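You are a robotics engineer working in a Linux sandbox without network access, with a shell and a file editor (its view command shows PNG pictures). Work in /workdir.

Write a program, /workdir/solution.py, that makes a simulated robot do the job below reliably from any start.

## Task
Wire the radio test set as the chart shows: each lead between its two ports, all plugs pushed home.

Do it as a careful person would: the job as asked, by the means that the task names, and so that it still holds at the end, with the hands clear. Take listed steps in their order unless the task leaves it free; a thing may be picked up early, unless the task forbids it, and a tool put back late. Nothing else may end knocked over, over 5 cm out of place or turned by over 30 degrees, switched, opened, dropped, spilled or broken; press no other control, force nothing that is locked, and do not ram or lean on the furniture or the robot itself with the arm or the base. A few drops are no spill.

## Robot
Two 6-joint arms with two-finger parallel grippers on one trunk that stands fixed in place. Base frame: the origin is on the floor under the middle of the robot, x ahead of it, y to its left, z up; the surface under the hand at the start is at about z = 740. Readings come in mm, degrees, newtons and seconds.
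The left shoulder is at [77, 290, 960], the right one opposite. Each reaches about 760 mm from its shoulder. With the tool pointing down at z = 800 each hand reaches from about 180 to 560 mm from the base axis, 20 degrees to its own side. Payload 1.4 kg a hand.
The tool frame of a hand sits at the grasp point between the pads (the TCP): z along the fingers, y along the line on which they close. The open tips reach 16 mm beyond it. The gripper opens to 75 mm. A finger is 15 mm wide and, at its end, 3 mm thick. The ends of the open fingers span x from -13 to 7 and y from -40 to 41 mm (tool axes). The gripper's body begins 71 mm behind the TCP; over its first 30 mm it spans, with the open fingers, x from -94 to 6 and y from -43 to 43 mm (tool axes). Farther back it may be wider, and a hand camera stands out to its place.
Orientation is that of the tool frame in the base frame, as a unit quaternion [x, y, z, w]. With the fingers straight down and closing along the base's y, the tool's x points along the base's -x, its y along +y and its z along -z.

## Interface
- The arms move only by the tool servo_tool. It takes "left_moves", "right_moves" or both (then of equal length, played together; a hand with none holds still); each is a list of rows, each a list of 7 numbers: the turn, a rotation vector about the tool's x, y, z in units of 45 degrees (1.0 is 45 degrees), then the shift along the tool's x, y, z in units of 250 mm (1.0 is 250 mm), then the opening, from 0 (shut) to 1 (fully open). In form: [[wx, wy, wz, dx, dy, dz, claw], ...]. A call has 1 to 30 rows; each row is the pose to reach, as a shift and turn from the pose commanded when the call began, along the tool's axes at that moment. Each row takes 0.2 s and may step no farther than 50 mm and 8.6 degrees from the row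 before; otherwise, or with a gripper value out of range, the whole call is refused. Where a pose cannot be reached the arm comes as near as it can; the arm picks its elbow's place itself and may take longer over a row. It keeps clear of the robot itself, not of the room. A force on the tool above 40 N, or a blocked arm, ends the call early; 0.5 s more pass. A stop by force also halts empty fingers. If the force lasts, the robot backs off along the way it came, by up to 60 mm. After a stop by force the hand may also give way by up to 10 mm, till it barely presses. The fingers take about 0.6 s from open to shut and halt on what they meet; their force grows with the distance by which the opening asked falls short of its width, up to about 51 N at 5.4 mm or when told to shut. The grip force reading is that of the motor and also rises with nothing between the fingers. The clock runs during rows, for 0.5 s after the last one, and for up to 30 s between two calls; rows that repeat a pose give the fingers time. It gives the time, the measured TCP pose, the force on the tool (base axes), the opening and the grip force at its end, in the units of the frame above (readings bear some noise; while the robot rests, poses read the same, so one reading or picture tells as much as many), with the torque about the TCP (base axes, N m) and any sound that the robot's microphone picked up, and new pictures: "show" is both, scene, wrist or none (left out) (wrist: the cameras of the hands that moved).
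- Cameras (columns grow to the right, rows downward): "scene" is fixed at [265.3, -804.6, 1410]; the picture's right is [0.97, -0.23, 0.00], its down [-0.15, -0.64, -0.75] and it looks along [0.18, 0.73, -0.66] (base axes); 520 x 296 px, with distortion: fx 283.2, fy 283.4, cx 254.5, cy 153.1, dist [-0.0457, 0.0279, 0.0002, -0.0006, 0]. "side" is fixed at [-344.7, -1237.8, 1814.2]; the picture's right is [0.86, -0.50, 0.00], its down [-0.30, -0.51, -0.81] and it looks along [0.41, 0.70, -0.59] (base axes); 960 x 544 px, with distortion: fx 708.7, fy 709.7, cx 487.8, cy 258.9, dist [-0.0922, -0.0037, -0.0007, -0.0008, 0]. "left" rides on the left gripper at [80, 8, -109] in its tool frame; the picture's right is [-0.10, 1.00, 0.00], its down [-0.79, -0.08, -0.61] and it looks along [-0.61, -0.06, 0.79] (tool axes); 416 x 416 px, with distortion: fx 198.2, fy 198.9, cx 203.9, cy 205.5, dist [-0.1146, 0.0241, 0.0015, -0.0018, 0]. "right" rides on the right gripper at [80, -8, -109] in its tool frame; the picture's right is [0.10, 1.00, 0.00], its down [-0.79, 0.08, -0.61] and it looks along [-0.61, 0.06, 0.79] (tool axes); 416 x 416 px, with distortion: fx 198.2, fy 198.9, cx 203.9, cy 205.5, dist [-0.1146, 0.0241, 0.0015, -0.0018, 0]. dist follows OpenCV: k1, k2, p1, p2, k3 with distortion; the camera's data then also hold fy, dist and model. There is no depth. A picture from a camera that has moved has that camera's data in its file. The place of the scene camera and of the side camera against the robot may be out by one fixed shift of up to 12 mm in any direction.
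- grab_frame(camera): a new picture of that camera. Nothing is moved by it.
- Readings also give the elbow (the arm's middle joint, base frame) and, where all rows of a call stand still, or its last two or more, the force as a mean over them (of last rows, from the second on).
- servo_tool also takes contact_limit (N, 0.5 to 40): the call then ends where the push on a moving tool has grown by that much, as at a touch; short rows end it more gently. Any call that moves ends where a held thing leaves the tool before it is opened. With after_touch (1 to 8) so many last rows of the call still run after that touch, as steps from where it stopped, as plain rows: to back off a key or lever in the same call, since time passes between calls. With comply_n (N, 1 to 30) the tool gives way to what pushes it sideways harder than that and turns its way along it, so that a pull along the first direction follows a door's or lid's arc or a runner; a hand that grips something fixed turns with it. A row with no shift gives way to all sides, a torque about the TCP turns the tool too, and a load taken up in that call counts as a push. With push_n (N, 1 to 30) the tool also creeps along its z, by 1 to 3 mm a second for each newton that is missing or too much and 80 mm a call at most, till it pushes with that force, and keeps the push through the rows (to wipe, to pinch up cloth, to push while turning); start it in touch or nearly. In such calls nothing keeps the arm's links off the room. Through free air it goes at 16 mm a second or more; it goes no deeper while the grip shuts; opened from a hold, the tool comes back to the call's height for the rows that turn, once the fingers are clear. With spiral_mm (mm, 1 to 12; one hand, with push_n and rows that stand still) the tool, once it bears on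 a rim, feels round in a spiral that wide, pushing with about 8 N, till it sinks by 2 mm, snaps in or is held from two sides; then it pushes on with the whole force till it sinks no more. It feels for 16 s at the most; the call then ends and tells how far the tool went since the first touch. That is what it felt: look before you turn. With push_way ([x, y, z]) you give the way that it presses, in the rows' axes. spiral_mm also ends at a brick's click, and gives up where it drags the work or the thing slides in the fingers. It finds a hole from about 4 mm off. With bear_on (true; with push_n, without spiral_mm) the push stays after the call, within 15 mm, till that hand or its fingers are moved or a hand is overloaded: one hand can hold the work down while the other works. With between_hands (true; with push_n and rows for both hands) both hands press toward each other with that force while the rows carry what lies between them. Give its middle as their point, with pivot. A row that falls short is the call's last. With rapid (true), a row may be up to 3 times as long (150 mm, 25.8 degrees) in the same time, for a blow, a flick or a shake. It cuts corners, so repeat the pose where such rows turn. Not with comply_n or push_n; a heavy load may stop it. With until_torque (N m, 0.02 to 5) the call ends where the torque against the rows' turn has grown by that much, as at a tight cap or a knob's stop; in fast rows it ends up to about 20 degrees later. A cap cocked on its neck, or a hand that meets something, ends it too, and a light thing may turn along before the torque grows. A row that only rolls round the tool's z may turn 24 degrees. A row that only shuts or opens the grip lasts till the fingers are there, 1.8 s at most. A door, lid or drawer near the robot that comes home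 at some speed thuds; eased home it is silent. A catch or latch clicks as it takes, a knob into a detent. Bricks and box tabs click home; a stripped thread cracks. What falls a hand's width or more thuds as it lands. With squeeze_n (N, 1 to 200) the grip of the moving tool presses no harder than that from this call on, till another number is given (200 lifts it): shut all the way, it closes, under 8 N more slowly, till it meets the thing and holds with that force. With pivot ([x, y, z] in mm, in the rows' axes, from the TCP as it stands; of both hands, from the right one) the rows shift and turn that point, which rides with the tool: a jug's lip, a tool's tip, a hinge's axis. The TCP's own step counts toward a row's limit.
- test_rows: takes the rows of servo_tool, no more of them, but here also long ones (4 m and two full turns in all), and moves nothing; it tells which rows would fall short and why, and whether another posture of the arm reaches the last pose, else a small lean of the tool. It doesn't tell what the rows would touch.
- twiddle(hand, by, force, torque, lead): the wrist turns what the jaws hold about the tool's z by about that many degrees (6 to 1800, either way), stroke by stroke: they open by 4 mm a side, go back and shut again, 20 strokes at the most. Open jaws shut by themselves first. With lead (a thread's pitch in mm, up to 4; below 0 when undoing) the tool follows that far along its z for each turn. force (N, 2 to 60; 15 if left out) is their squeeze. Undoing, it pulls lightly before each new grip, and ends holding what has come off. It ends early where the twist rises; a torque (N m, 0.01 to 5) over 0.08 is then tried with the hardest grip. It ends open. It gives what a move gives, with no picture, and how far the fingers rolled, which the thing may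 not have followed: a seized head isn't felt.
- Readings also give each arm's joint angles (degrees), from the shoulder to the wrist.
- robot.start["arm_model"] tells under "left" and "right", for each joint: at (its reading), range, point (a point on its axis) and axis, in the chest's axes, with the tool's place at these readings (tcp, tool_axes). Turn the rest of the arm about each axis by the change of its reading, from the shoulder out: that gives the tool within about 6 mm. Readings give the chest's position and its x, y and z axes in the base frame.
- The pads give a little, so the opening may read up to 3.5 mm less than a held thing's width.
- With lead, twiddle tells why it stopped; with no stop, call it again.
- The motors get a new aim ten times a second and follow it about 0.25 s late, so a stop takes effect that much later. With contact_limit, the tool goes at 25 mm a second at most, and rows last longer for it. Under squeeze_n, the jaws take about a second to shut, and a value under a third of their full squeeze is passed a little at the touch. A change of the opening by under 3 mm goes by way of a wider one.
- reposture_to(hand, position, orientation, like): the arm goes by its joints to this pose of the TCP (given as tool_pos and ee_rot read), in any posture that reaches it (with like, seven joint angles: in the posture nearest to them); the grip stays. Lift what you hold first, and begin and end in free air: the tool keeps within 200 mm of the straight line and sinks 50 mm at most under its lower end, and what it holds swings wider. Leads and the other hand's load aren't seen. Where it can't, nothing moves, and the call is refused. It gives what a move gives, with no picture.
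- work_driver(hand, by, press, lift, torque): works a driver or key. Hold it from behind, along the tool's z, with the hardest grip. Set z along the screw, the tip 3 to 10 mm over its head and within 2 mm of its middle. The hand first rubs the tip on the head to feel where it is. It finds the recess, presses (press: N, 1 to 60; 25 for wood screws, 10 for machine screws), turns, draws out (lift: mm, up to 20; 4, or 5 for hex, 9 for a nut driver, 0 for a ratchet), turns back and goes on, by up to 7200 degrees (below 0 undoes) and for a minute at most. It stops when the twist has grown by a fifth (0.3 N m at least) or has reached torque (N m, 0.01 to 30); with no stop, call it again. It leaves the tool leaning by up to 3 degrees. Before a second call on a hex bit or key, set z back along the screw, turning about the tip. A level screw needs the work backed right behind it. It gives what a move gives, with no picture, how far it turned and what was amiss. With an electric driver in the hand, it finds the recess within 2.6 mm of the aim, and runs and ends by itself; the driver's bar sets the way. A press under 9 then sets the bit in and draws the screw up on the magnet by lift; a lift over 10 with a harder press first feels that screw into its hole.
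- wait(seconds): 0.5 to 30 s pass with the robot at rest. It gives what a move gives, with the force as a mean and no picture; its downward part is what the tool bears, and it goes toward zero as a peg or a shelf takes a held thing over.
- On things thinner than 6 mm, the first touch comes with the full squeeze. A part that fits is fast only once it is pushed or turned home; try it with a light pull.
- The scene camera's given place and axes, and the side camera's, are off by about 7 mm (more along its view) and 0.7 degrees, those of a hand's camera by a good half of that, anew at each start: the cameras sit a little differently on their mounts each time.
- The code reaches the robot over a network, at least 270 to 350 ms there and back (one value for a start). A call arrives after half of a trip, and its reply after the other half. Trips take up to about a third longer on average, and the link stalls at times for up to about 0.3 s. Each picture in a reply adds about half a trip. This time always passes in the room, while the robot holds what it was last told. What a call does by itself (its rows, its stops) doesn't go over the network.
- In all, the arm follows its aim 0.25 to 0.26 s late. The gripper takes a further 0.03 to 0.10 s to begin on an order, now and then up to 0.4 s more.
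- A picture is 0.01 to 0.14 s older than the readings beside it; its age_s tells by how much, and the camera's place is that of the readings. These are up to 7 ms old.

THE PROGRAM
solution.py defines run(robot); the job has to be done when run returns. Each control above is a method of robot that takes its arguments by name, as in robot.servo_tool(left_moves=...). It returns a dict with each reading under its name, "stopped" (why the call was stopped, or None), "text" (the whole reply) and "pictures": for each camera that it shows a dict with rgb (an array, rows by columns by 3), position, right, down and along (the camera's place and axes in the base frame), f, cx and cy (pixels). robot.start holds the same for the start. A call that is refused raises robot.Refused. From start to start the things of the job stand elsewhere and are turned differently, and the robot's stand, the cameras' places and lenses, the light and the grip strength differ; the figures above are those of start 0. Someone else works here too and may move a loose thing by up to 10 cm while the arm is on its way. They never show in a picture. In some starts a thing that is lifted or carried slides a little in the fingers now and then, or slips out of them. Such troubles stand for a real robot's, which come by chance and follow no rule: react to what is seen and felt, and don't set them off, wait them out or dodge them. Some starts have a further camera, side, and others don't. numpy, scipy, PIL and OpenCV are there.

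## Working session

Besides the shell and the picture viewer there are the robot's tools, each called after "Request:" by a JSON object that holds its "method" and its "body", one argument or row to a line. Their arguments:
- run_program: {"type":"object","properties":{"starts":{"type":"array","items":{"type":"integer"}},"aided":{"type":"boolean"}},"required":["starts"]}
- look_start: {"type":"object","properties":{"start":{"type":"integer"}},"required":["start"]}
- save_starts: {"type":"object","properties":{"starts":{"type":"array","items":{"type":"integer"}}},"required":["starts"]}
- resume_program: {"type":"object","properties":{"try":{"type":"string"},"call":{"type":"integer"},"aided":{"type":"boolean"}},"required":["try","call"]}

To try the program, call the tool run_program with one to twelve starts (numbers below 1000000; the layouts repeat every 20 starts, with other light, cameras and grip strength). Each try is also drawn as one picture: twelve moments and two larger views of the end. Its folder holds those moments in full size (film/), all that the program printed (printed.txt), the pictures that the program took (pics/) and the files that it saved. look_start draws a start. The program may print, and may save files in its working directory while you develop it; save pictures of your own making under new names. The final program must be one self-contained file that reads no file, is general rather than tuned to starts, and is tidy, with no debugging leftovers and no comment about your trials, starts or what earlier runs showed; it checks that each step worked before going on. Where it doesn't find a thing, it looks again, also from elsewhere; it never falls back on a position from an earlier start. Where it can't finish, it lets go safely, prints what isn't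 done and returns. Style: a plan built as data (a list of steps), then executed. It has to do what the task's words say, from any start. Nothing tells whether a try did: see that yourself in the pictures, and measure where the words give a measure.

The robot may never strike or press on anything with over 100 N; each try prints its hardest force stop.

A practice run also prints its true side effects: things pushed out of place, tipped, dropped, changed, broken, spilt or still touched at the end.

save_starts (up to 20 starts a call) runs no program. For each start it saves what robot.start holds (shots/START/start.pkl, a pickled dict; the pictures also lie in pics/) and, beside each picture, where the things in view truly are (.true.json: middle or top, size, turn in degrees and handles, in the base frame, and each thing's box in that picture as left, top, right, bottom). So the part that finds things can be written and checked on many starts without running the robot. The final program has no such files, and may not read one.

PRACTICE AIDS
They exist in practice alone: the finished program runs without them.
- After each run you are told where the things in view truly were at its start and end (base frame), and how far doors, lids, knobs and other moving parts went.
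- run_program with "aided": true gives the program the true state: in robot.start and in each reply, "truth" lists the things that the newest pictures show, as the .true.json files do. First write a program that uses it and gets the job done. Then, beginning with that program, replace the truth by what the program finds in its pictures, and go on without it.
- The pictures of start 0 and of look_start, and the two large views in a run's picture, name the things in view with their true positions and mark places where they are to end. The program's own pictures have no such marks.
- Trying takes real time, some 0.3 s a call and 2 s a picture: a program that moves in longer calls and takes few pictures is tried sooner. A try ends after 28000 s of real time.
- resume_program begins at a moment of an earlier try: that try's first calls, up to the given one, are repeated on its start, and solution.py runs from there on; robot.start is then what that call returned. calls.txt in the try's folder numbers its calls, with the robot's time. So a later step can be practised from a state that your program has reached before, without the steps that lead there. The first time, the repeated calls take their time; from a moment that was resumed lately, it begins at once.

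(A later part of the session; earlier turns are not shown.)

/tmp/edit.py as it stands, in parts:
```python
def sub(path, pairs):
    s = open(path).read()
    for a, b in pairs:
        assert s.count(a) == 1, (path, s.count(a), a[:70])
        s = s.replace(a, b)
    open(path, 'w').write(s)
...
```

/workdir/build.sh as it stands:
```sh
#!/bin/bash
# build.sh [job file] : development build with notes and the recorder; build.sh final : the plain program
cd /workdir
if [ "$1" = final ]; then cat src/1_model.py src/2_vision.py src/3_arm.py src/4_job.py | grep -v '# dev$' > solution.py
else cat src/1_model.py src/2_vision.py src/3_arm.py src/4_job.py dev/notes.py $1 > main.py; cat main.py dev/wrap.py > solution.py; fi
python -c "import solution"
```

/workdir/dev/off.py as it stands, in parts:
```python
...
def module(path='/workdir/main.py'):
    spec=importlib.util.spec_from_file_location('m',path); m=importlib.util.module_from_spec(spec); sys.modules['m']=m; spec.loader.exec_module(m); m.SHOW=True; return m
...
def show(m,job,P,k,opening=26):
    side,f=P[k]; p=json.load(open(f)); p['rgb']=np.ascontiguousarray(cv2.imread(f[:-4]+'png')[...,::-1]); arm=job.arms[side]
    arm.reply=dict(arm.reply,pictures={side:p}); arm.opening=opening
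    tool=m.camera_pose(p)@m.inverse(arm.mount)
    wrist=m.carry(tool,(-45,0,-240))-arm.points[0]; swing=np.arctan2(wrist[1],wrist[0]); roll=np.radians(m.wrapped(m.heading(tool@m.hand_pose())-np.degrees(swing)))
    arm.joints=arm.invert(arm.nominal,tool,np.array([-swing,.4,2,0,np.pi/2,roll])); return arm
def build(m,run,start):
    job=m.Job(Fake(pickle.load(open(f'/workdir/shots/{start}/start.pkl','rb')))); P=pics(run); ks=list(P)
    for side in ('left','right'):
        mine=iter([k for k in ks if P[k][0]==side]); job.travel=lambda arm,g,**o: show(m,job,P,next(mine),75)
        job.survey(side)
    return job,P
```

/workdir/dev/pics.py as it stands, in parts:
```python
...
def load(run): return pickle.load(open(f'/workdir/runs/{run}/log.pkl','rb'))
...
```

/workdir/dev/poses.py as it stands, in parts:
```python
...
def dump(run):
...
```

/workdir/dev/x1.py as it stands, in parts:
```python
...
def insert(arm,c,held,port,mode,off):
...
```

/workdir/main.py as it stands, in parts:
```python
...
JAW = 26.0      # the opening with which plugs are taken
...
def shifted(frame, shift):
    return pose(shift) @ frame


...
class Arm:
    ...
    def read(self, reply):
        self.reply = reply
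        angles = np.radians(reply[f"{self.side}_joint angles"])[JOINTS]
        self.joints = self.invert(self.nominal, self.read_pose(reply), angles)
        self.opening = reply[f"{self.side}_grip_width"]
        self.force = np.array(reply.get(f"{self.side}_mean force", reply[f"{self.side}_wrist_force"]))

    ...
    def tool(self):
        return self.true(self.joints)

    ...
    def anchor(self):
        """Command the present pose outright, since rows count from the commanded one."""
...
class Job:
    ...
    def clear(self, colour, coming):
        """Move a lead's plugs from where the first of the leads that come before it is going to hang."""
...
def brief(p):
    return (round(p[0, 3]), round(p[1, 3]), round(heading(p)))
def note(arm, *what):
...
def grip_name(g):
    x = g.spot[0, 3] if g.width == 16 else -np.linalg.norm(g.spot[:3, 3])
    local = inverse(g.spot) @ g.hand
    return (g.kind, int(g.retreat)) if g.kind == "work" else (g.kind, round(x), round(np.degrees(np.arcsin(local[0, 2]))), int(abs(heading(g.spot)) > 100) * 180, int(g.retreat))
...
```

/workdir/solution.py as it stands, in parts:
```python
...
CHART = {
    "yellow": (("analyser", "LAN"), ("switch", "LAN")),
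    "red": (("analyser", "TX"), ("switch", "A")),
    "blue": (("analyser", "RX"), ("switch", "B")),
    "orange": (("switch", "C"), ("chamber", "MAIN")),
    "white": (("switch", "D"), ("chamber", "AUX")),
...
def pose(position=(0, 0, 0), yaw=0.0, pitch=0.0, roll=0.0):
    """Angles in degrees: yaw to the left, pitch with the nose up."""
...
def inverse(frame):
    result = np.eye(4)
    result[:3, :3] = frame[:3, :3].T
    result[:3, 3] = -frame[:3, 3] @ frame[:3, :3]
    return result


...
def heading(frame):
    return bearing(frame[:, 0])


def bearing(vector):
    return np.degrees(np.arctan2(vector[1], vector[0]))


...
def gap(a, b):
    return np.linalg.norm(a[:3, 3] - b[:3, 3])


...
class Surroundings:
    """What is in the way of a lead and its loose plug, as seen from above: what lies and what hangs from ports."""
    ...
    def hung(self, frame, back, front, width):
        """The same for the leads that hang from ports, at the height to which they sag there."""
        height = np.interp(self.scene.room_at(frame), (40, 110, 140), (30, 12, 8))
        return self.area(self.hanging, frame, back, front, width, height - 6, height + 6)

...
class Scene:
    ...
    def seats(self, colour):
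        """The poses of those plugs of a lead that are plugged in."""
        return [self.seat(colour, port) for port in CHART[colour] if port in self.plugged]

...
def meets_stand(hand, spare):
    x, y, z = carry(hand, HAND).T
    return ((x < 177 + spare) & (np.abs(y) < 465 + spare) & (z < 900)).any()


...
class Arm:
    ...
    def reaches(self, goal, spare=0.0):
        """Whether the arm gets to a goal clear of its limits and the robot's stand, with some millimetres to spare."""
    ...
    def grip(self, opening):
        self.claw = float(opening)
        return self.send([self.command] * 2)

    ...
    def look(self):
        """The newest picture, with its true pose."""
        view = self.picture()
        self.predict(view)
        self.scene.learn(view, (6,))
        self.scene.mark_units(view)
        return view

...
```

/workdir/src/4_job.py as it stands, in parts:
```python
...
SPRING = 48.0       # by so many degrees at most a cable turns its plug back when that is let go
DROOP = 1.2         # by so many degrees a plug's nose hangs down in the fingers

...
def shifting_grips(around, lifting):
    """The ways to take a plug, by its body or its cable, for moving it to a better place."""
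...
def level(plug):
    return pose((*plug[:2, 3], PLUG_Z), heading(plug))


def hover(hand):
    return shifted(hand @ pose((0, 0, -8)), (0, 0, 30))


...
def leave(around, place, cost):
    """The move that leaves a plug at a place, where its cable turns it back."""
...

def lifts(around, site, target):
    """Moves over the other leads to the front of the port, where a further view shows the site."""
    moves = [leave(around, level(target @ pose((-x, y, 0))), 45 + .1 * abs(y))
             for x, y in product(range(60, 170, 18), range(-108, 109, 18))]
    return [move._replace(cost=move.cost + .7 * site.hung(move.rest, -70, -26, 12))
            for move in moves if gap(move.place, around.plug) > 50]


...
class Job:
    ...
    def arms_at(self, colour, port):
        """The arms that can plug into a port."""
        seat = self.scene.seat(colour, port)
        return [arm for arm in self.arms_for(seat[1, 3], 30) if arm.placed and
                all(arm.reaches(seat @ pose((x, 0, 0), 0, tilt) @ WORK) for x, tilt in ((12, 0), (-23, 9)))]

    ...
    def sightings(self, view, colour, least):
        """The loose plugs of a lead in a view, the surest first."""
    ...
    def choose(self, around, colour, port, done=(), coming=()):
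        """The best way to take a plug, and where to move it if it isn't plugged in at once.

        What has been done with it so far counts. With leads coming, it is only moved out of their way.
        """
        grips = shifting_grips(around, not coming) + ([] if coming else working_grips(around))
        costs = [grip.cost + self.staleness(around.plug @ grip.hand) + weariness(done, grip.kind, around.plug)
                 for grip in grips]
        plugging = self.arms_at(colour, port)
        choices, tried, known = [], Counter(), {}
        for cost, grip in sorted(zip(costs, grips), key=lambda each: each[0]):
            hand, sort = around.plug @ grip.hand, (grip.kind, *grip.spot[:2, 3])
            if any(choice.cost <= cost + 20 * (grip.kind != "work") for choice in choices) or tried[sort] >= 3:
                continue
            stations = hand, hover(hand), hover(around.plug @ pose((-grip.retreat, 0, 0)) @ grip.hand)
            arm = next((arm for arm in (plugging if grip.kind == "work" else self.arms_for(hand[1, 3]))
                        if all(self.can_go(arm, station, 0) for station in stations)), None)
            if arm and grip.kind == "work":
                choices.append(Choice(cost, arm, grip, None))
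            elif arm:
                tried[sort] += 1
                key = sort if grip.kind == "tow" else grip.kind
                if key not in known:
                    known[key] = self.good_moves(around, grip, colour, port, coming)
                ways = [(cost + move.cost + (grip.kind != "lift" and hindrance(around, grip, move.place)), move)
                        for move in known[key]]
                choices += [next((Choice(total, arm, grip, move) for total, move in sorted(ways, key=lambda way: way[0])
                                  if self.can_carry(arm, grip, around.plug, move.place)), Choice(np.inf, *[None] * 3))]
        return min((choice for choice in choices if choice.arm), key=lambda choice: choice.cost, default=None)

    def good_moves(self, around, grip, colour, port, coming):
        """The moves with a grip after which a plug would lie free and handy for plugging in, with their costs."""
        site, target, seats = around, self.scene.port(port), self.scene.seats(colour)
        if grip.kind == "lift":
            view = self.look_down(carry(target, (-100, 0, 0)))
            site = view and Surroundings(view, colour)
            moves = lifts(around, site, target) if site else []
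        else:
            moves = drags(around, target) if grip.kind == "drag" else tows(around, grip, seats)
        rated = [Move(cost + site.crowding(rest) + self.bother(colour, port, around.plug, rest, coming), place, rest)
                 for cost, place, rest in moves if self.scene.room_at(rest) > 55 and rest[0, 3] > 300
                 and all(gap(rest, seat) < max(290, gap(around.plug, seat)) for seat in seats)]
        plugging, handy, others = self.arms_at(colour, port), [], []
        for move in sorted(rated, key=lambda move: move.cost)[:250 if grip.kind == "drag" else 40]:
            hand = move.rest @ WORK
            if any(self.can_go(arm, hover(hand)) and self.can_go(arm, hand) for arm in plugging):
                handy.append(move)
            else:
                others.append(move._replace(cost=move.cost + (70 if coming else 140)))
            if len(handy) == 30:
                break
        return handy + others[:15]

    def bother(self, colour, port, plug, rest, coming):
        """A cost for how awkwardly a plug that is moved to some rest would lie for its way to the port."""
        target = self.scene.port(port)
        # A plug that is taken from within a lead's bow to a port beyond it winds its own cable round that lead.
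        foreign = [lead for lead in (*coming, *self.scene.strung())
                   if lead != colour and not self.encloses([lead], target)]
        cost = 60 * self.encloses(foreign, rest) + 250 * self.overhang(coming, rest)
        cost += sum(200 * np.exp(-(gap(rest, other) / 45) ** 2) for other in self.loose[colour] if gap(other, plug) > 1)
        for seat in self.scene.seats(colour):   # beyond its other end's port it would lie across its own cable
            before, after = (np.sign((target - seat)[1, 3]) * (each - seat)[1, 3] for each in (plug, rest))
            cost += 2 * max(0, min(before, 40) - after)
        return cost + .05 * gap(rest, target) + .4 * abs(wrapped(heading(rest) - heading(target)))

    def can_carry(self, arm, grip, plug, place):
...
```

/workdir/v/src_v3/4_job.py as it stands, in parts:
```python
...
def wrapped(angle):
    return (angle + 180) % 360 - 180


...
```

```bash
cd /workdir; cp -r src v/src_v8_tidy; python - <<'E'
import sys; sys.path.insert(0,'dev')
from edit import sub
sub('src/4_job.py',[
('''def lifts(around, site, target):
    """Moves over the other leads to the front of the port, where a further view shows the site."""
    moves = [leave(around, level(target @ pose((-x, y, 0))), 45 + .1 * abs(y))
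             for x, y in product(range(60, 170, 18), range(-108, 109, 18))]
    return [move._replace(cost=move.cost + .7 * site.hung(move.rest, -70, -26, 12))
            for move in moves if gap(move.place, around.plug) > 50]
''','''def lifts(around, site, target, yaw):
    """Moves over the other leads to the front of the port, where a further view shows the site."""
    moves = [leave(around, level(target @ pose((-x, y, 0), yaw)), 45 + .1 * abs(y))
             for x, y in product(range(60, 170, 18), range(-108, 109, 18))]
    return [move._replace(cost=move.cost + .7 * site.hung(move.rest, -70, -26, 12))
            for move in moves if gap(move.place, around.plug) > 50]


def winding(around, target, seats):
    """By how many degrees a plug is turned from its port. One that points back counts the way its cable winds."""
    angle = heading(inverse(target) @ around.plug)
    course = [heading(frame) for frame in (*around.cable[::-1], around.plug)]
    for seat in seats:
        course[:0] = 180 * np.sign((target - seat)[1, 3]), bearing((around.cable[-1] - seat)[:, 3])
    return np.unwrap(course, period=360)[-1] - heading(target) if abs(angle) > SIDEWAYS else angle


def least_yaw(arm, grip, plug, angle, target):
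    """How nearly an arm can turn a lifted plug, which is off by some angle, into line with its port."""
    for yaw in range(0, round(angle), 12 if angle > 0 else -12):
        place = level(target @ pose((-110, 0, 0), yaw))
        midway = pose((plug + place)[:3, 3] / 2, heading(plug) + (yaw - angle) / 2)
        if abs(angle - yaw) < 170 and arm.reaches(place @ grip.hand) and arm.reaches(hover(midway @ grip.hand)):
            return yaw
    return 0
'''),
('''DROOP = 1.2 ''','''SIDEWAYS = 105.0    # a plug that is turned farther from its port than this is hard to take for plugging in
DROOP = 1.2 '''),
('''        plugging = self.arms_at(colour, port)
        choices, tried, known = [], Counter(), {}
''','''        plugging, target = self.arms_at(colour, port), self.scene.port(port)
        angle = winding(around, target, self.scene.seats(colour))
        choices, tried, known = [], Counter(), {}
'''),
('''                key = sort if grip.kind == "tow" else grip.kind
                if key not in known:
                    known[key] = self.good_moves(around, grip, colour, port, coming)
''','''                yaw = least_yaw(arm, grip, around.plug, angle, target) if grip.kind == "lift" else 0
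                key = sort if grip.kind == "tow" else (grip.kind, yaw)
                if key not in known:
                    known[key] = self.good_moves(around, grip, colour, port, coming, yaw)
'''),
('''    def good_moves(self, around, grip, colour, port, coming):''','''    def good_moves(self, around, grip, colour, port, coming, yaw):'''),
('''lifts(around, site, target) if site''','''lifts(around, site, target, yaw) if site'''),
('''        return cost + .05 * gap(rest, target) + .4 * abs(wrapped(heading(rest) - heading(target)))
''','''        angle = abs(heading(inverse(target) @ rest))
        return cost + .05 * gap(rest, target) + .4 * angle + 1.5 * max(0, angle - SIDEWAYS)
'''),
])
E
./build.sh >/dev/null; cp v/final_v8.py solution.py
cat > /tmp/t1.py <<'E'
import sys; sys.path.insert(0,'/workdir/dev')
from off import *
m=module(); job,P=build(m,'030_start109',109)
for k in (13,15,16,20,23,267,295,296,314,315,326,327,341,342): v=show(m,job,P,k).look()
port=('chamber','MAIN'); job.scene.plugged={p for ps in m.CHART.values() for p in ps}-{port}
for k,site in ((296,None),(342,343),(371,381),(407,408),(446,456),(467,469),(491,492),(521,522),(545,546),(574,575),(604,605),(713,714),(799,800)):
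    v=show(m,job,P,k).look(); seen=job.sightings(v,'orange',.4)
    if not seen: print(k,'none'); continue
    job.loose['orange']=seen; around=m.Surroundings(v,'orange',seen[0])
    job.look_down=lambda *a,**o: show(m,job,P,site or 343).look()
    t=time.time(); c=job.choose(around,'orange',port)
    print(k,m.brief(seen[0]),len(around.cable),round(m.winding(around,job.scene.port(port),job.scene.seats('orange'))),c and (c.arm.side,m.grip_name(c.grip),round(c.grip.cost),round(c.cost),c.move and (m.brief(c.move.place),m.brief(c.move.rest))),round(time.time()-t,1))
E
python /tmp/t1.py
```

```text
0 0s l survey left [10, 8, 14] ['switch', 'analyser'] [526.6 -131.5 -0.4 528.5 188.8 -0.5 0. 0. 0. ] f[-0. 0. -0.]
0 0s r survey right [4, 3, 15] ['switch', 'analyser', 'chamber'] [525.1 -125.5 0.1 524.1 194.8 0.3 524.6 -445.8 3.4] f[1. 1. 0.]
296 (418, -461, -79) 16 -80 ('right', ('work', 0), 160, 160, None) 4.3
342 (369, -331, -128) 16 -128 ('right', ('lift', 7, 48, 180, 0), 204, 288, ((446, -355, -108), (446, -355, -78))) 6.9
371 (277, -263, -174) 10 -175 ('right', ('tow', -92, 18, 180, 0), 130, 454, ((299, -197, -174), (311, -229, -153))) 11.5
407 (314, -240, 165) 6 -196 ('right', ('lift', 0, 4, 180, 0), 69, 149, ((446, -355, -96), (446, -355, -69))) 12.2
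446 (260, -234, 134) 11 -226 ('right', ('drag', -32, 4, 180, 0), 109, 180, ((332, -198, 134), (332, -198, 87))) 8.5
467 (327, -180, 125) 4 -235 ('right', ('lift', 0, 18, 180, 0), 66, 148, ((446, -355, -96), (446, -355, -72))) 10.6
491 (375, -174, 105) 15 -255 ('right', ('lift', 7, 33, 180, 0), 85, 170, ((446, -355, -96), (446, -355, -78))) 9.7
521 (308, -172, 124) 14 -236 ('right', ('lift', 0, 18, 180, 0), 66, 152, ((446, -355, -96), (446, -355, -60))) 9.8
545 (397, -199, 132) 12 -228 ('right', ('lift', 0, 33, 180, 0), 72, 312, ((446, -373, -96), (446, -373, -104))) 8.0
574 (441, -346, 165) 3 -196 ('right', ('lift', 0, 18, 180, 0), 66, 388, ((355, -283, -96), (355, -283, -144))) 8.2
604 (443, -339, -173) 8 -173 ('right', ('lift', 0, 18, 180, 0), 66, 388, ((355, -283, -96), (355, -283, -144))) 8.3
713 (400, -355, -163) 16 -164 ('right', ('lift', -7, 18, 180, 35), 110, 382, ((464, -373, -96), (464, -373, -112))) 11.2
799 (435, -358, -159) 4 -159 ('right', ('lift', 0, 18, 180, 0), 66, 386, ((356, -301, -96), (356, -301, -144))) 7.1
```

```bash
cd /workdir; cmp solution.py v/final_v8.py && echo "solution.py = final v8"; diff <(cat v/src_v8_tidy/4_job.py) src/4_job.py | head -70; ls runs | tail -3
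cat > /tmp/t2.py <<'E'
import sys; sys.path.insert(0,'/workdir/dev')
from off import *
m=module(); job,P=build(m,'030_start109',109)
for k in (13,15,16,20,23,267,295,296,314,315,326,327,341,342): v=show(m,job,P,k).look()
port=('chamber','MAIN'); job.scene.plugged={p for ps in m.CHART.values() for p in ps}-{port}
v=show(m,job,P,371).look(); seen=job.sightings(v,'orange',.4); around=m.Surroundings(v,'orange',seen[0])
for g in m.shifting_grips(around,True):
    if g.kind=='lift' and not g.retreat and abs(g.spot[0,3])<1:
        h=around.plug@g.hand
        print(m.grip_name(g),round(g.cost),[(a.side[0],a.reaches(h),a.reaches(m.hover(h)),m.meets_stand(h,-20)) for a in job.arms.values()])
E
python /tmp/t2.py | tail -12
```

```text
solution.py = final v8
7a8
> SIDEWAYS = 105.0    # a plug that is turned farther from its port than this is hard to take for plugging in
128c129
< def lifts(around, site, target):
---
> def lifts(around, site, target, yaw):
130c131
<     moves = [leave(around, level(target @ pose((-x, y, 0))), 45 + .1 * abs(y))
---
>     moves = [leave(around, level(target @ pose((-x, y, 0), yaw)), 45 + .1 * abs(y))
135a137,155
> def winding(around, target, seats):
>     """By how many degrees a plug is turned from its port. One that points back counts the way its cable winds."""
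>     angle = heading(inverse(target) @ around.plug)
>     course = [heading(frame) for frame in (*around.cable[::-1], around.plug)]
>     for seat in seats:
>         course[:0] = 180 * np.sign((target - seat)[1, 3]), bearing((around.cable[-1] - seat)[:, 3])
>     return np.unwrap(course, period=360)[-1] - heading(target) if abs(angle) > SIDEWAYS else angle
> 
> 
> def least_yaw(arm, grip, plug, angle, target):
>     """How nearly an arm can turn a lifted plug, which is off by some angle, into line with its port."""
>     for yaw in range(0, round(angle), 12 if angle > 0 else -12):
>         place = level(target @ pose((-110, 0, 0), yaw))
>         midway = pose((plug + place)[:3, 3] / 2, heading(plug) + (yaw - angle) / 2)
>         if abs(angle - yaw) < 170 and arm.reaches(place @ grip.hand) and arm.reaches(hover(midway @ grip.hand)):
>             return yaw
>     return 0
> 
> 
337c357,358
<         plugging = self.arms_at(colour, port)
---
>         plugging, target = self.arms_at(colour, port), self.scene.port(port)
>         angle = winding(around, target, self.scene.seats(colour))
350c371,372
<                 key = sort if grip.kind == "tow" else grip.kind
---
>                 yaw = least_yaw(arm, grip, around.plug, angle, target) if grip.kind == "lift" else 0
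>                 key = sort if grip.kind == "tow" else (grip.kind, yaw)
352c374
<                     known[key] = self.good_moves(around, grip, colour, port, coming)
---
>                     known[key] = self.good_moves(around, grip, colour, port, coming, yaw)
359c381
<     def good_moves(self, around, grip, colour, port, coming):
---
>     def good_moves(self, around, grip, colour, port, coming, yaw):
365c387
<             moves = lifts(around, site, target) if site else []
---
>             moves = lifts(around, site, target, yaw) if site else []
393c415,416
<         return cost + .05 * gap(rest, target) + .4 * abs(wrapped(heading(rest) - heading(target)))
---
>         angle = abs(heading(inverse(target) @ rest))
>         return cost + .05 * gap(rest, target) + .4 * angle + 1.5 * max(0, angle - SIDEWAYS)
030_start107
030_start108
030_start109
('lift', 0, 4, 0, 0) 49 [('l', False, False, False), ('r', False, False, False)]
('lift', 0, 4, 0, 0) 66 [('l', False, False, False), ('r', False, False, False)]
('lift', 0, 4, 180, 0) 69 [('l', False, False, False), ('r', False, False, False)]
('lift', 0, 4, 180, 0) 86 [('l', False, False, False), ('r', False, True, False)]
('lift', 0, 18, 0, 0) 46 [('l', False, False, False), ('r', False, False, False)]
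('lift', 0, 18, 0, 0) 64 [('l', False, False, False), ('r', False, False, False)]
('lift', 0, 18, 180, 0) 66 [('l', False, False, True), ('r', False, False, True)]
('lift', 0, 18, 180, 0) 84 [('l', False, False, True), ('r', False, False, True)]
('lift', 0, 33, 0, 0) 51 [('l', False, False, False), ('r', False, False, False)]
('lift', 0, 33, 180, 0) 71 [('l', False, False, True), ('r', False, False, True)]
('lift', 0, 48, 0, 0) 56 [('l', False, False, False), ('r', False, False, False)]
('lift', 0, 48, 180, 0) 76 [('l', False, False, True), ('r', False, False, True)]
```

```bash
cd /workdir; cat > dev/resume2.py <<'E'

# resume a final-build try: arms from the saved start, survey anew, find the plugged ports by inspection
_Job = Job
class Job(_Job):
    def __init__(self, robot):
        import pickle
        now = robot.start
        robot.start = pickle.load(open('/workdir/shots/109/start.pkl', 'rb'))
        _Job.__init__(self, robot)
        first = robot.start
        for arm in self.arms.values():
            arm.read(now); arm.command, arm.adrift = arm.joints, True
            note(arm, "resumed", brief(arm.tool), round(arm.tool[2, 3]), arm.opening)
        self.parked.add("left")
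        arm = self.arms["right"]; arm.anchor(); arm.claw = 30.0
        arm.move(shifted(arm.tool, (0, 0, 1))); arm.move(shifted(arm.tool, (-20, 0, max(5, 880 - arm.tool[2, 3])))); arm.claw = 75.0
        self.parked.clear()
    def take_stock(self):
        self.scene.plugged = {p for ps in CHART.values() for p in ps} - {("chamber", "MAIN")}
        self.pressed = set(self.scene.plugged)
        return True
ROUNDS = 1
E
./build.sh dev/resume2.py; awk '$1>=345 && $1<=365 || $1>=505 && $1<=545 {printf "%s:%s%s ", $1,$2,($4=="servo_tool"?"":$4)}' runs/030_start109/calls.txt
```

```text
345:1032.3 346:1034.2 347:1036.3 348:1037.8 349:1042.0 350:1046.1 351:1047.6 352:1049.6 353:1053.0 354:1056.6 355:1063.2 356:1077.2 357:1079.1 358:1080.6 359:1082.4 360:1083.9 361:1085.3 362:1086.7 363:1089.8 364:1091.3 365:1093.4 505:1619.8 506:1621.1 507:1623.2 508:1624.8 509:1627.5 510:1629.2 511:1631.2 512:1632.8 513:1636.2 514:1641.4 515:1650.1 516:1654.5 517:1657.7 518:1662.5 519:1666.4 520:1670.5 521:1673.7 522:1679.8 523:1689.7 524:1693.1 525:1695.0 526:1697.0 527:1698.4 528:1701.3 529:1702.8 530:1704.8 531:1706.3 532:1709.2 533:1718.1 534:1727.9 535:1729.9 536:1732.0 537:1733.4 538:1736.5 539:1737.9 540:1740.0 541:1741.5 542:1744.8 543:1750.1 544:1757.4 545:1759.7 
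```

Request:
{"method": "resume_program", "body": {
  "try": "030_start109",
  "call": 354
}}

```text
start 109: the program ran to its end; ended at 1446 s after 37 calls; force stops 0; side effects: none; picture: runs/032_start109/film.png
truly, at the start (base frame, mm): yellow lead middle [308.0, 111.0, 743.0]; yellow plug middle [424.0, 141.0, 747.0], turned -96.0 degrees; yellow plug middle [414.0, 56.0, 747.0], turned -96.0 degrees; red lead middle [306.0, -84.0, 743.0]; red plug middle [397.0, -10.0, 747.0], turned -72.0 degrees; red plug middle [423.0, -92.0, 747.0], turned -72.0 degrees; blue lead middle [363.0, 206.0, 743.0]; blue plug middle [444.0, 278.0, 747.0], turned -60.0 degrees; blue plug middle [486.0, 203.0, 747.0], turned -60.0 degrees; orange lead middle [391.0, -548.0, 743.0]; orange plug middle [501.0, -508.0, 747.0], turned -92.0 degrees; orange plug middle [499.0, -594.0, 747.0], turned -91.0 degrees; white lead middle [364.0, -164.0, 743.0]; white plug middle [486.0, -132.0, 747.0], turned -114.0 degrees; white plug middle [451.0, -211.0, 747.0], turned -114.0 degrees; black lead middle [344.0, -384.0, 743.0]
truly, at the end (base frame, mm): yellow lead middle [430.0, 105.0, 757.0]; yellow plug middle [518.0, 245.0, 770.0], turned -90.0 degrees; yellow plug middle [517.0, -1.0, 770.0], turned -88.0 degrees; red lead middle [422.0, 69.0, 754.0]; red plug middle [515.0, 189.0, 770.0], turned -88.0 degrees; red plug middle [515.0, -52.0, 770.0], turned -90.0 degrees; blue lead middle [423.0, 23.0, 754.0]; blue plug middle [515.0, 135.0, 770.0], turned -90.0 degrees; blue plug middle [515.0, -104.0, 770.0], turned -90.0 degrees; orange lead middle [406.0, -184.0, 761.0]; orange plug middle [515.0, -156.0, 770.0], turned -90.0 degrees;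 orange plug middle [308.0, -242.0, 748.0], turned -106.0 degrees; white lead middle [423.0, -332.0, 755.0]; white plug middle [515.0, -208.0, 770.0], turned -89.0 degrees; white plug middle [515.0, -450.0, 770.0], turned -90.0 degrees; black lead middle [430.0, -373.0, 760.0]
Not done: the yellow lead is not in the analyser's port LAN.
Not done: the yellow lead is not in the switch's port LAN.
Not done: the red lead is not in the analyser's port TX.
Not done: the red lead is not in the switch's port A.
Not done: the blue lead is not in the analyser's port RX.
Not done: the blue lead is not in the switch's port B.
Not done: the orange lead is not in the switch's port C.
Not done: the orange lead is not in the chamber's port MAIN.
Not done: the white lead is not in the switch's port D.
Not done: the white lead is not in the chamber's port AUX.
Not done: the black lead is not in the switch's port DC.
Not done: the black lead is not in the chamber's port DC.
calls 37 pics 28 real 613 in calls 296
```

```bash
cd /workdir; ls runs | tail -3; cut -c1-220 runs/032_start109/notes.txt; uptime; ps aux --sort=-%cpu | head -4 | cut -c1-160
```

```text
030_start108
030_start109
032_start109
0 1057s l resumed (319, 463, 179) 961 26.4 f[-2. -2. -1.]
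0 1057s r resumed (333, -224, -180) 831 26.0 f[-2. -1. 0.]
== survey left
12 1200s l survey left [0, 0, 0, 0, 0, 0, 0] [] [0. 0. 0. 0. 0. 0. 0. 0. 0.] f[-1. 4. -0.]
FAILED survey left
== survey right
20 1366s r survey right [3, 2, 2, 2, 2, 4, 0] ['chamber'] [0. 0. 0. 0. 0. 0. 519.9 -439.9 0.2] f[-1. -3. -0.]
FAILED survey right
== survey left
28 1406s l survey left [0, 0, 0, 0, 0, 0, 0] ['chamber'] [0. 0. 0. 0. 0. 0. 519.9 -439.9 0.2] f[-1. 3. -0.]
FAILED survey left
== survey right
36 1441s r survey right [3, 3, 2, 2, 2, 4, 0] ['chamber'] [0. 0. 0. 0. 0. 0. 519.5 -439.4 0.4] f[-1. -3. -0.]
FAILED survey right
== release left
== release right
== park left
== park right
 15:01:03 up 19:03,  0 users,  load average: 0.00, 0.00, 0.00
USER       PID %CPU %MEM    VSZ   RSS TTY      STAT START   TIME COMMAND
root         1  0.3  0.3  67708 14284 ?        S<Ll Dec22   4:23 /process_api --firecracker-init --addr 0.0.0.0:2024 --max-ws-buffer-size 32768 --block-local-co
root     10081  0.3  0.0      0     0 ?        I    11:30   0:41 [kdamond.0]
```

```bash
cd /workdir; ./build.sh >/dev/null; cat > /tmp/t3.py <<'E'
import sys; sys.path.insert(0,'/workdir/dev')
from off import *
m=module(); job,P=build(m,'030_start109',109)
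for k in [k for k in P if 13<=k<=409]:
    try: show(m,job,P,k).look()
    except Exception as e: print(k,e)
s=job.scene
pickle.dump(dict(state=s.state,knowledge=s.knowledge,found=s.found,tools={k:a.tool_in_camera for k,a in job.arms.items()}),open('/workdir/v/s109.pkl','wb')); print(s.state[-9:])
E
python /tmp/t3.py | tail -3
cat > dev/resume2.py <<'E'

# resume a final-build try: arms from the saved start, calibration from its pictures
_Job = Job
class Job(_Job):
    def __init__(self, robot):
        import pickle
        now = robot.start
        robot.start = pickle.load(open('/workdir/shots/109/start.pkl', 'rb'))
        _Job.__init__(self, robot)
        S = pickle.load(open('/workdir/v/s109.pkl', 'rb'))
        self.scene.state, self.scene.knowledge, self.scene.found = S['state'], S['knowledge'] / 4, S['found']
        for arm in self.arms.values():
            arm.read(now); arm.command, arm.adrift, arm.placed, arm.claw = arm.joints, True, True, JAW
            arm.tool_in_camera = S['tools'][arm.side]
        self.parked.add("left")
        self.scene.plugged = {p for ps in CHART.values() for p in ps} - {("chamber", "MAIN")}
    def take_stock(self): return True
    def wiring_plan(self): return [("connect", "orange", ("chamber", "MAIN"))]
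ROUNDS = 1
SURVEY = []
E
./build.sh dev/resume2.py
```

```text
0 0s l survey left [10, 8, 14] ['switch', 'analyser'] [526.6 -131.5 -0.4 528.5 188.8 -0.5 0. 0. 0. ] f[-0. 0. -0.]
0 0s r survey right [4, 3, 15] ['switch', 'analyser', 'chamber'] [525.1 -125.5 0.1 524.1 194.8 0.3 524.6 -445.8 3.4] f[1. 1. 0.]
[ 523.1 -124.8    0.4  520.6  195.2    0.4  525.4 -444.7    0.4]
```

Request:
{"method": "resume_program", "body": {
  "try": "030_start109",
  "call": 354
}}

```text
start 109: the program ran to its end; ended at 1272 s after 71 calls; force stops 0; side effects: none; picture: runs/033_start109/film.png
truly, at the start (base frame, mm): yellow lead middle [308.0, 111.0, 743.0]; yellow plug middle [424.0, 141.0, 747.0], turned -96.0 degrees; yellow plug middle [414.0, 56.0, 747.0], turned -96.0 degrees; red lead middle [306.0, -84.0, 743.0]; red plug middle [397.0, -10.0, 747.0], turned -72.0 degrees; red plug middle [423.0, -92.0, 747.0], turned -72.0 degrees; blue lead middle [363.0, 206.0, 743.0]; blue plug middle [444.0, 278.0, 747.0], turned -60.0 degrees; blue plug middle [486.0, 203.0, 747.0], turned -60.0 degrees; orange lead middle [391.0, -548.0, 743.0]; orange plug middle [501.0, -508.0, 747.0], turned -92.0 degrees; orange plug middle [499.0, -594.0, 747.0], turned -91.0 degrees; white lead middle [364.0, -164.0, 743.0]; white plug middle [486.0, -132.0, 747.0], turned -114.0 degrees; white plug middle [451.0, -211.0, 747.0], turned -114.0 degrees; black lead middle [344.0, -384.0, 743.0]
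truly, at the end (base frame, mm): yellow lead middle [430.0, 105.0, 757.0]; yellow plug middle [518.0, 245.0, 770.0], turned -90.0 degrees; yellow plug middle [517.0, -1.0, 770.0], turned -88.0 degrees; red lead middle [422.0, 69.0, 754.0]; red plug middle [515.0, 189.0, 770.0], turned -88.0 degrees; red plug middle [515.0, -52.0, 770.0], turned -90.0 degrees; blue lead middle [423.0, 23.0, 754.0]; blue plug middle [515.0, 135.0, 770.0], turned -90.0 degrees; blue plug middle [515.0, -104.0, 770.0], turned -90.0 degrees; orange lead middle [423.0, -271.0, 760.0]; orange plug middle [515.0, -156.0, 770.0], turned -90.0 degrees; orange plug middle [514.0, -395.0, 771.0], turned -94.0 degrees; white lead middle [423.0, -332.0, 755.0]; white plug middle [515.0, -208.0, 770.0], turned -89.0 degrees; white plug middle [515.0, -450.0, 770.0], turned -90.0 degrees; black lead middle [431.0, -372.0, 759.0]
All six leads are plugged in.
calls 71 pics 17 real 311 in calls 268
```

```bash
cd /workdir; R=$(ls runs | tail -1); echo $R; cut -c1-200 runs/$R/notes.txt | grep -v ' down ' | head -70
```

```text
033_start109
== take_stock
== connect orange ('chamber', 'MAIN')
2 1060s r locate 9 [0.7] [] f[-4. -0. -1.]
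3 1064s r locate 5 [0.68] [(315, -240, 165)] f[2. -0. 0.]
4 1066s r locate 4 [0.69] [(314, -240, 165)] f[0. -0. 1.]
5 1072s r grip right ('lift', 0, 4, 180, 0) 69 150 work 0 (447, -354, -70) f[-3. 1. 0.]
6 1085s r hover 3 0.69 [-0.4 -0.4 -0.1 11.1 -0.4 -0. ] f[2. -0. -1.]
9 1091s r shut 13.9 f[-1. -1. 3.]
14 1108s r locate 5 [0.75] [(449, -350, -98)] f[-0. -0. 1.]
15 1112s r grip right ('drag', 0, 18, 180, 0) 66 278 work 0 (449, -368, -97) f[3. -0. -0.]
16 1124s r hover 2 0.51 [-0.9 0.2 0.3 5.9 0.1 1.1] f[-3. 0. 0.]
23 1135s r shut 13.6 f[-1. 0. 2.]
28 1148s r locate 5 [0.75] [(447, -361, -96)] f[-1. -1. 1.]
29 1151s r grip right ('drag', 7, 18, 180, 0) 73 383 work 0 (465, -361, -86) f[3. -0. -1.]
30 1166s r hover 2 0.52 [-0.1 0.3 0.1 5.4 -0.4 0.5] f[-3. 1. 0.]
33 1172s r shut 13.9 f[-2. 1. 2.]
38 1184s r locate 7 [0.72, 0.71] [(465, -363, -87)] f[-4. 0. -1.]
39 1187s r grip right ('lift', 0, 18, 0, 0) 46 210 work 0 (358, -391, -48) f[4. -0. -1.]
40 1198s r hover 0 0.72 [-0.4 1.2 0.1 2.4 0.8 0.5] f[-2. -0. 1.]
45 1206s r shut 14.6 f[-3. -0. 2.]
49 1218s r WEDGED 26.0 f[0. 0. -2.]
54 1228s r locate 4 [0.76] [(359, -388, -76)] f[-3. 0. 0.]
54 1228s r grip right ('work', 0) 0 0 work 0 False f[-3. 0. 0.]
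55 1233s r hover 4 0.43 [0.2 -1.5 -0.2 -5.2 0. 0.1] f[-2. -1. 1.]
60 1241s r shut 13.0 f[-1. -0. 1.]
61 1247s r in hand 0.17 2.8 f[-2. 0. 2.]
61 1247s r standoff 1 [-17.1 -3.9 1.9] f[-2. 0. 2.]
65 1254s r ready [-2. 0.5 4.2] f[-1. 1. 2.]
66 1257s r probe [2.7 -0.9 4.6] f[-14. 1. 10.]
67 1261s r push [-5.9 0.5 1.1 0.6 0.2 0.1] f[-12. 1. 9.]
68 1265s r push snap [-2.8 1.6 -0.1 1.2 0. 0.1] f[-4. 0. 5.]
== release left
== release right
== park left
== park right
```

```bash
cd /workdir; python - <<'E'
import sys; sys.path.insert(0,'dev')
from edit import sub
sub('src/4_job.py',[
('''    """Moves over the other leads to the front of the port, where a further view shows the site."""
    moves = [leave(around, level(target @ pose((-x, y, 0), yaw)), 45 + .1 * abs(y))
             for x, y in product(range(60, 170, 18), range(-108, 109, 18))]
''','''    """Moves over the other leads to the front of the port, where a further view shows the site.

    A plug that is laid down sideways lies in line with its cable and stays so.
    """
    moves = [leave(around, level(target @ pose((-x, y, 0), yaw)), 45 + .1 * abs(y))
             for x, y in product(range(60, 170, 18), range(-108, 109, 18))]
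    moves = [move._replace(rest=move.place) for move in moves] if abs(yaw) > 70 else moves
'''),
])
E
./build.sh >/dev/null; sed -i 's/^for k,site in .*/for k,site in ((296,None),(342,343),(407,408),(467,469),(545,546),(604,605),(713,714)):/' /tmp/t1.py; python /tmp/t1.py | tail -7
```

```text
296 (418, -461, -79) 16 -80 ('right', ('work', 0), 160, 160, None) 5.2
342 (369, -331, -128) 16 -128 ('right', ('lift', 7, 18, 180, 0), 266, 397, ((357, -391, -96), (357, -391, -96))) 16.3
407 (314, -240, 165) 6 -196 ('right', ('lift', 0, 4, 180, 0), 69, 202, ((356, -391, -96), (356, -391, -96))) 13.6
467 (327, -180, 125) 4 -235 ('right', ('lift', 0, 18, 180, 0), 66, 214, ((356, -391, -96), (356, -391, -96))) 15.9
545 (397, -199, 132) 12 -228 ('right', ('lift', 7, 18, 180, 0), 75, 221, ((356, -391, -96), (356, -391, -96))) 9.1
604 (443, -339, -173) 8 -173 ('right', ('lift', 0, 18, 180, 0), 66, 266, ((356, -391, -96), (356, -391, -96))) 13.4
713 (400, -355, -163) 16 -164 ('right', ('lift', -7, 18, 180, 35), 110, 291, ((356, -391, -96), (356, -391, -96))) 13.4
```

```bash
cd /workdir; ./build.sh final; awk 'length>120{print FILENAME":"NR": "length}' solution.py; grep -c 'note(\|# dev\|pickle' solution.py; cp solution.py v/final_v9.py; cp -r src v/src_v9; wc -l solution.py
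```

```text
0
1904 solution.py
```

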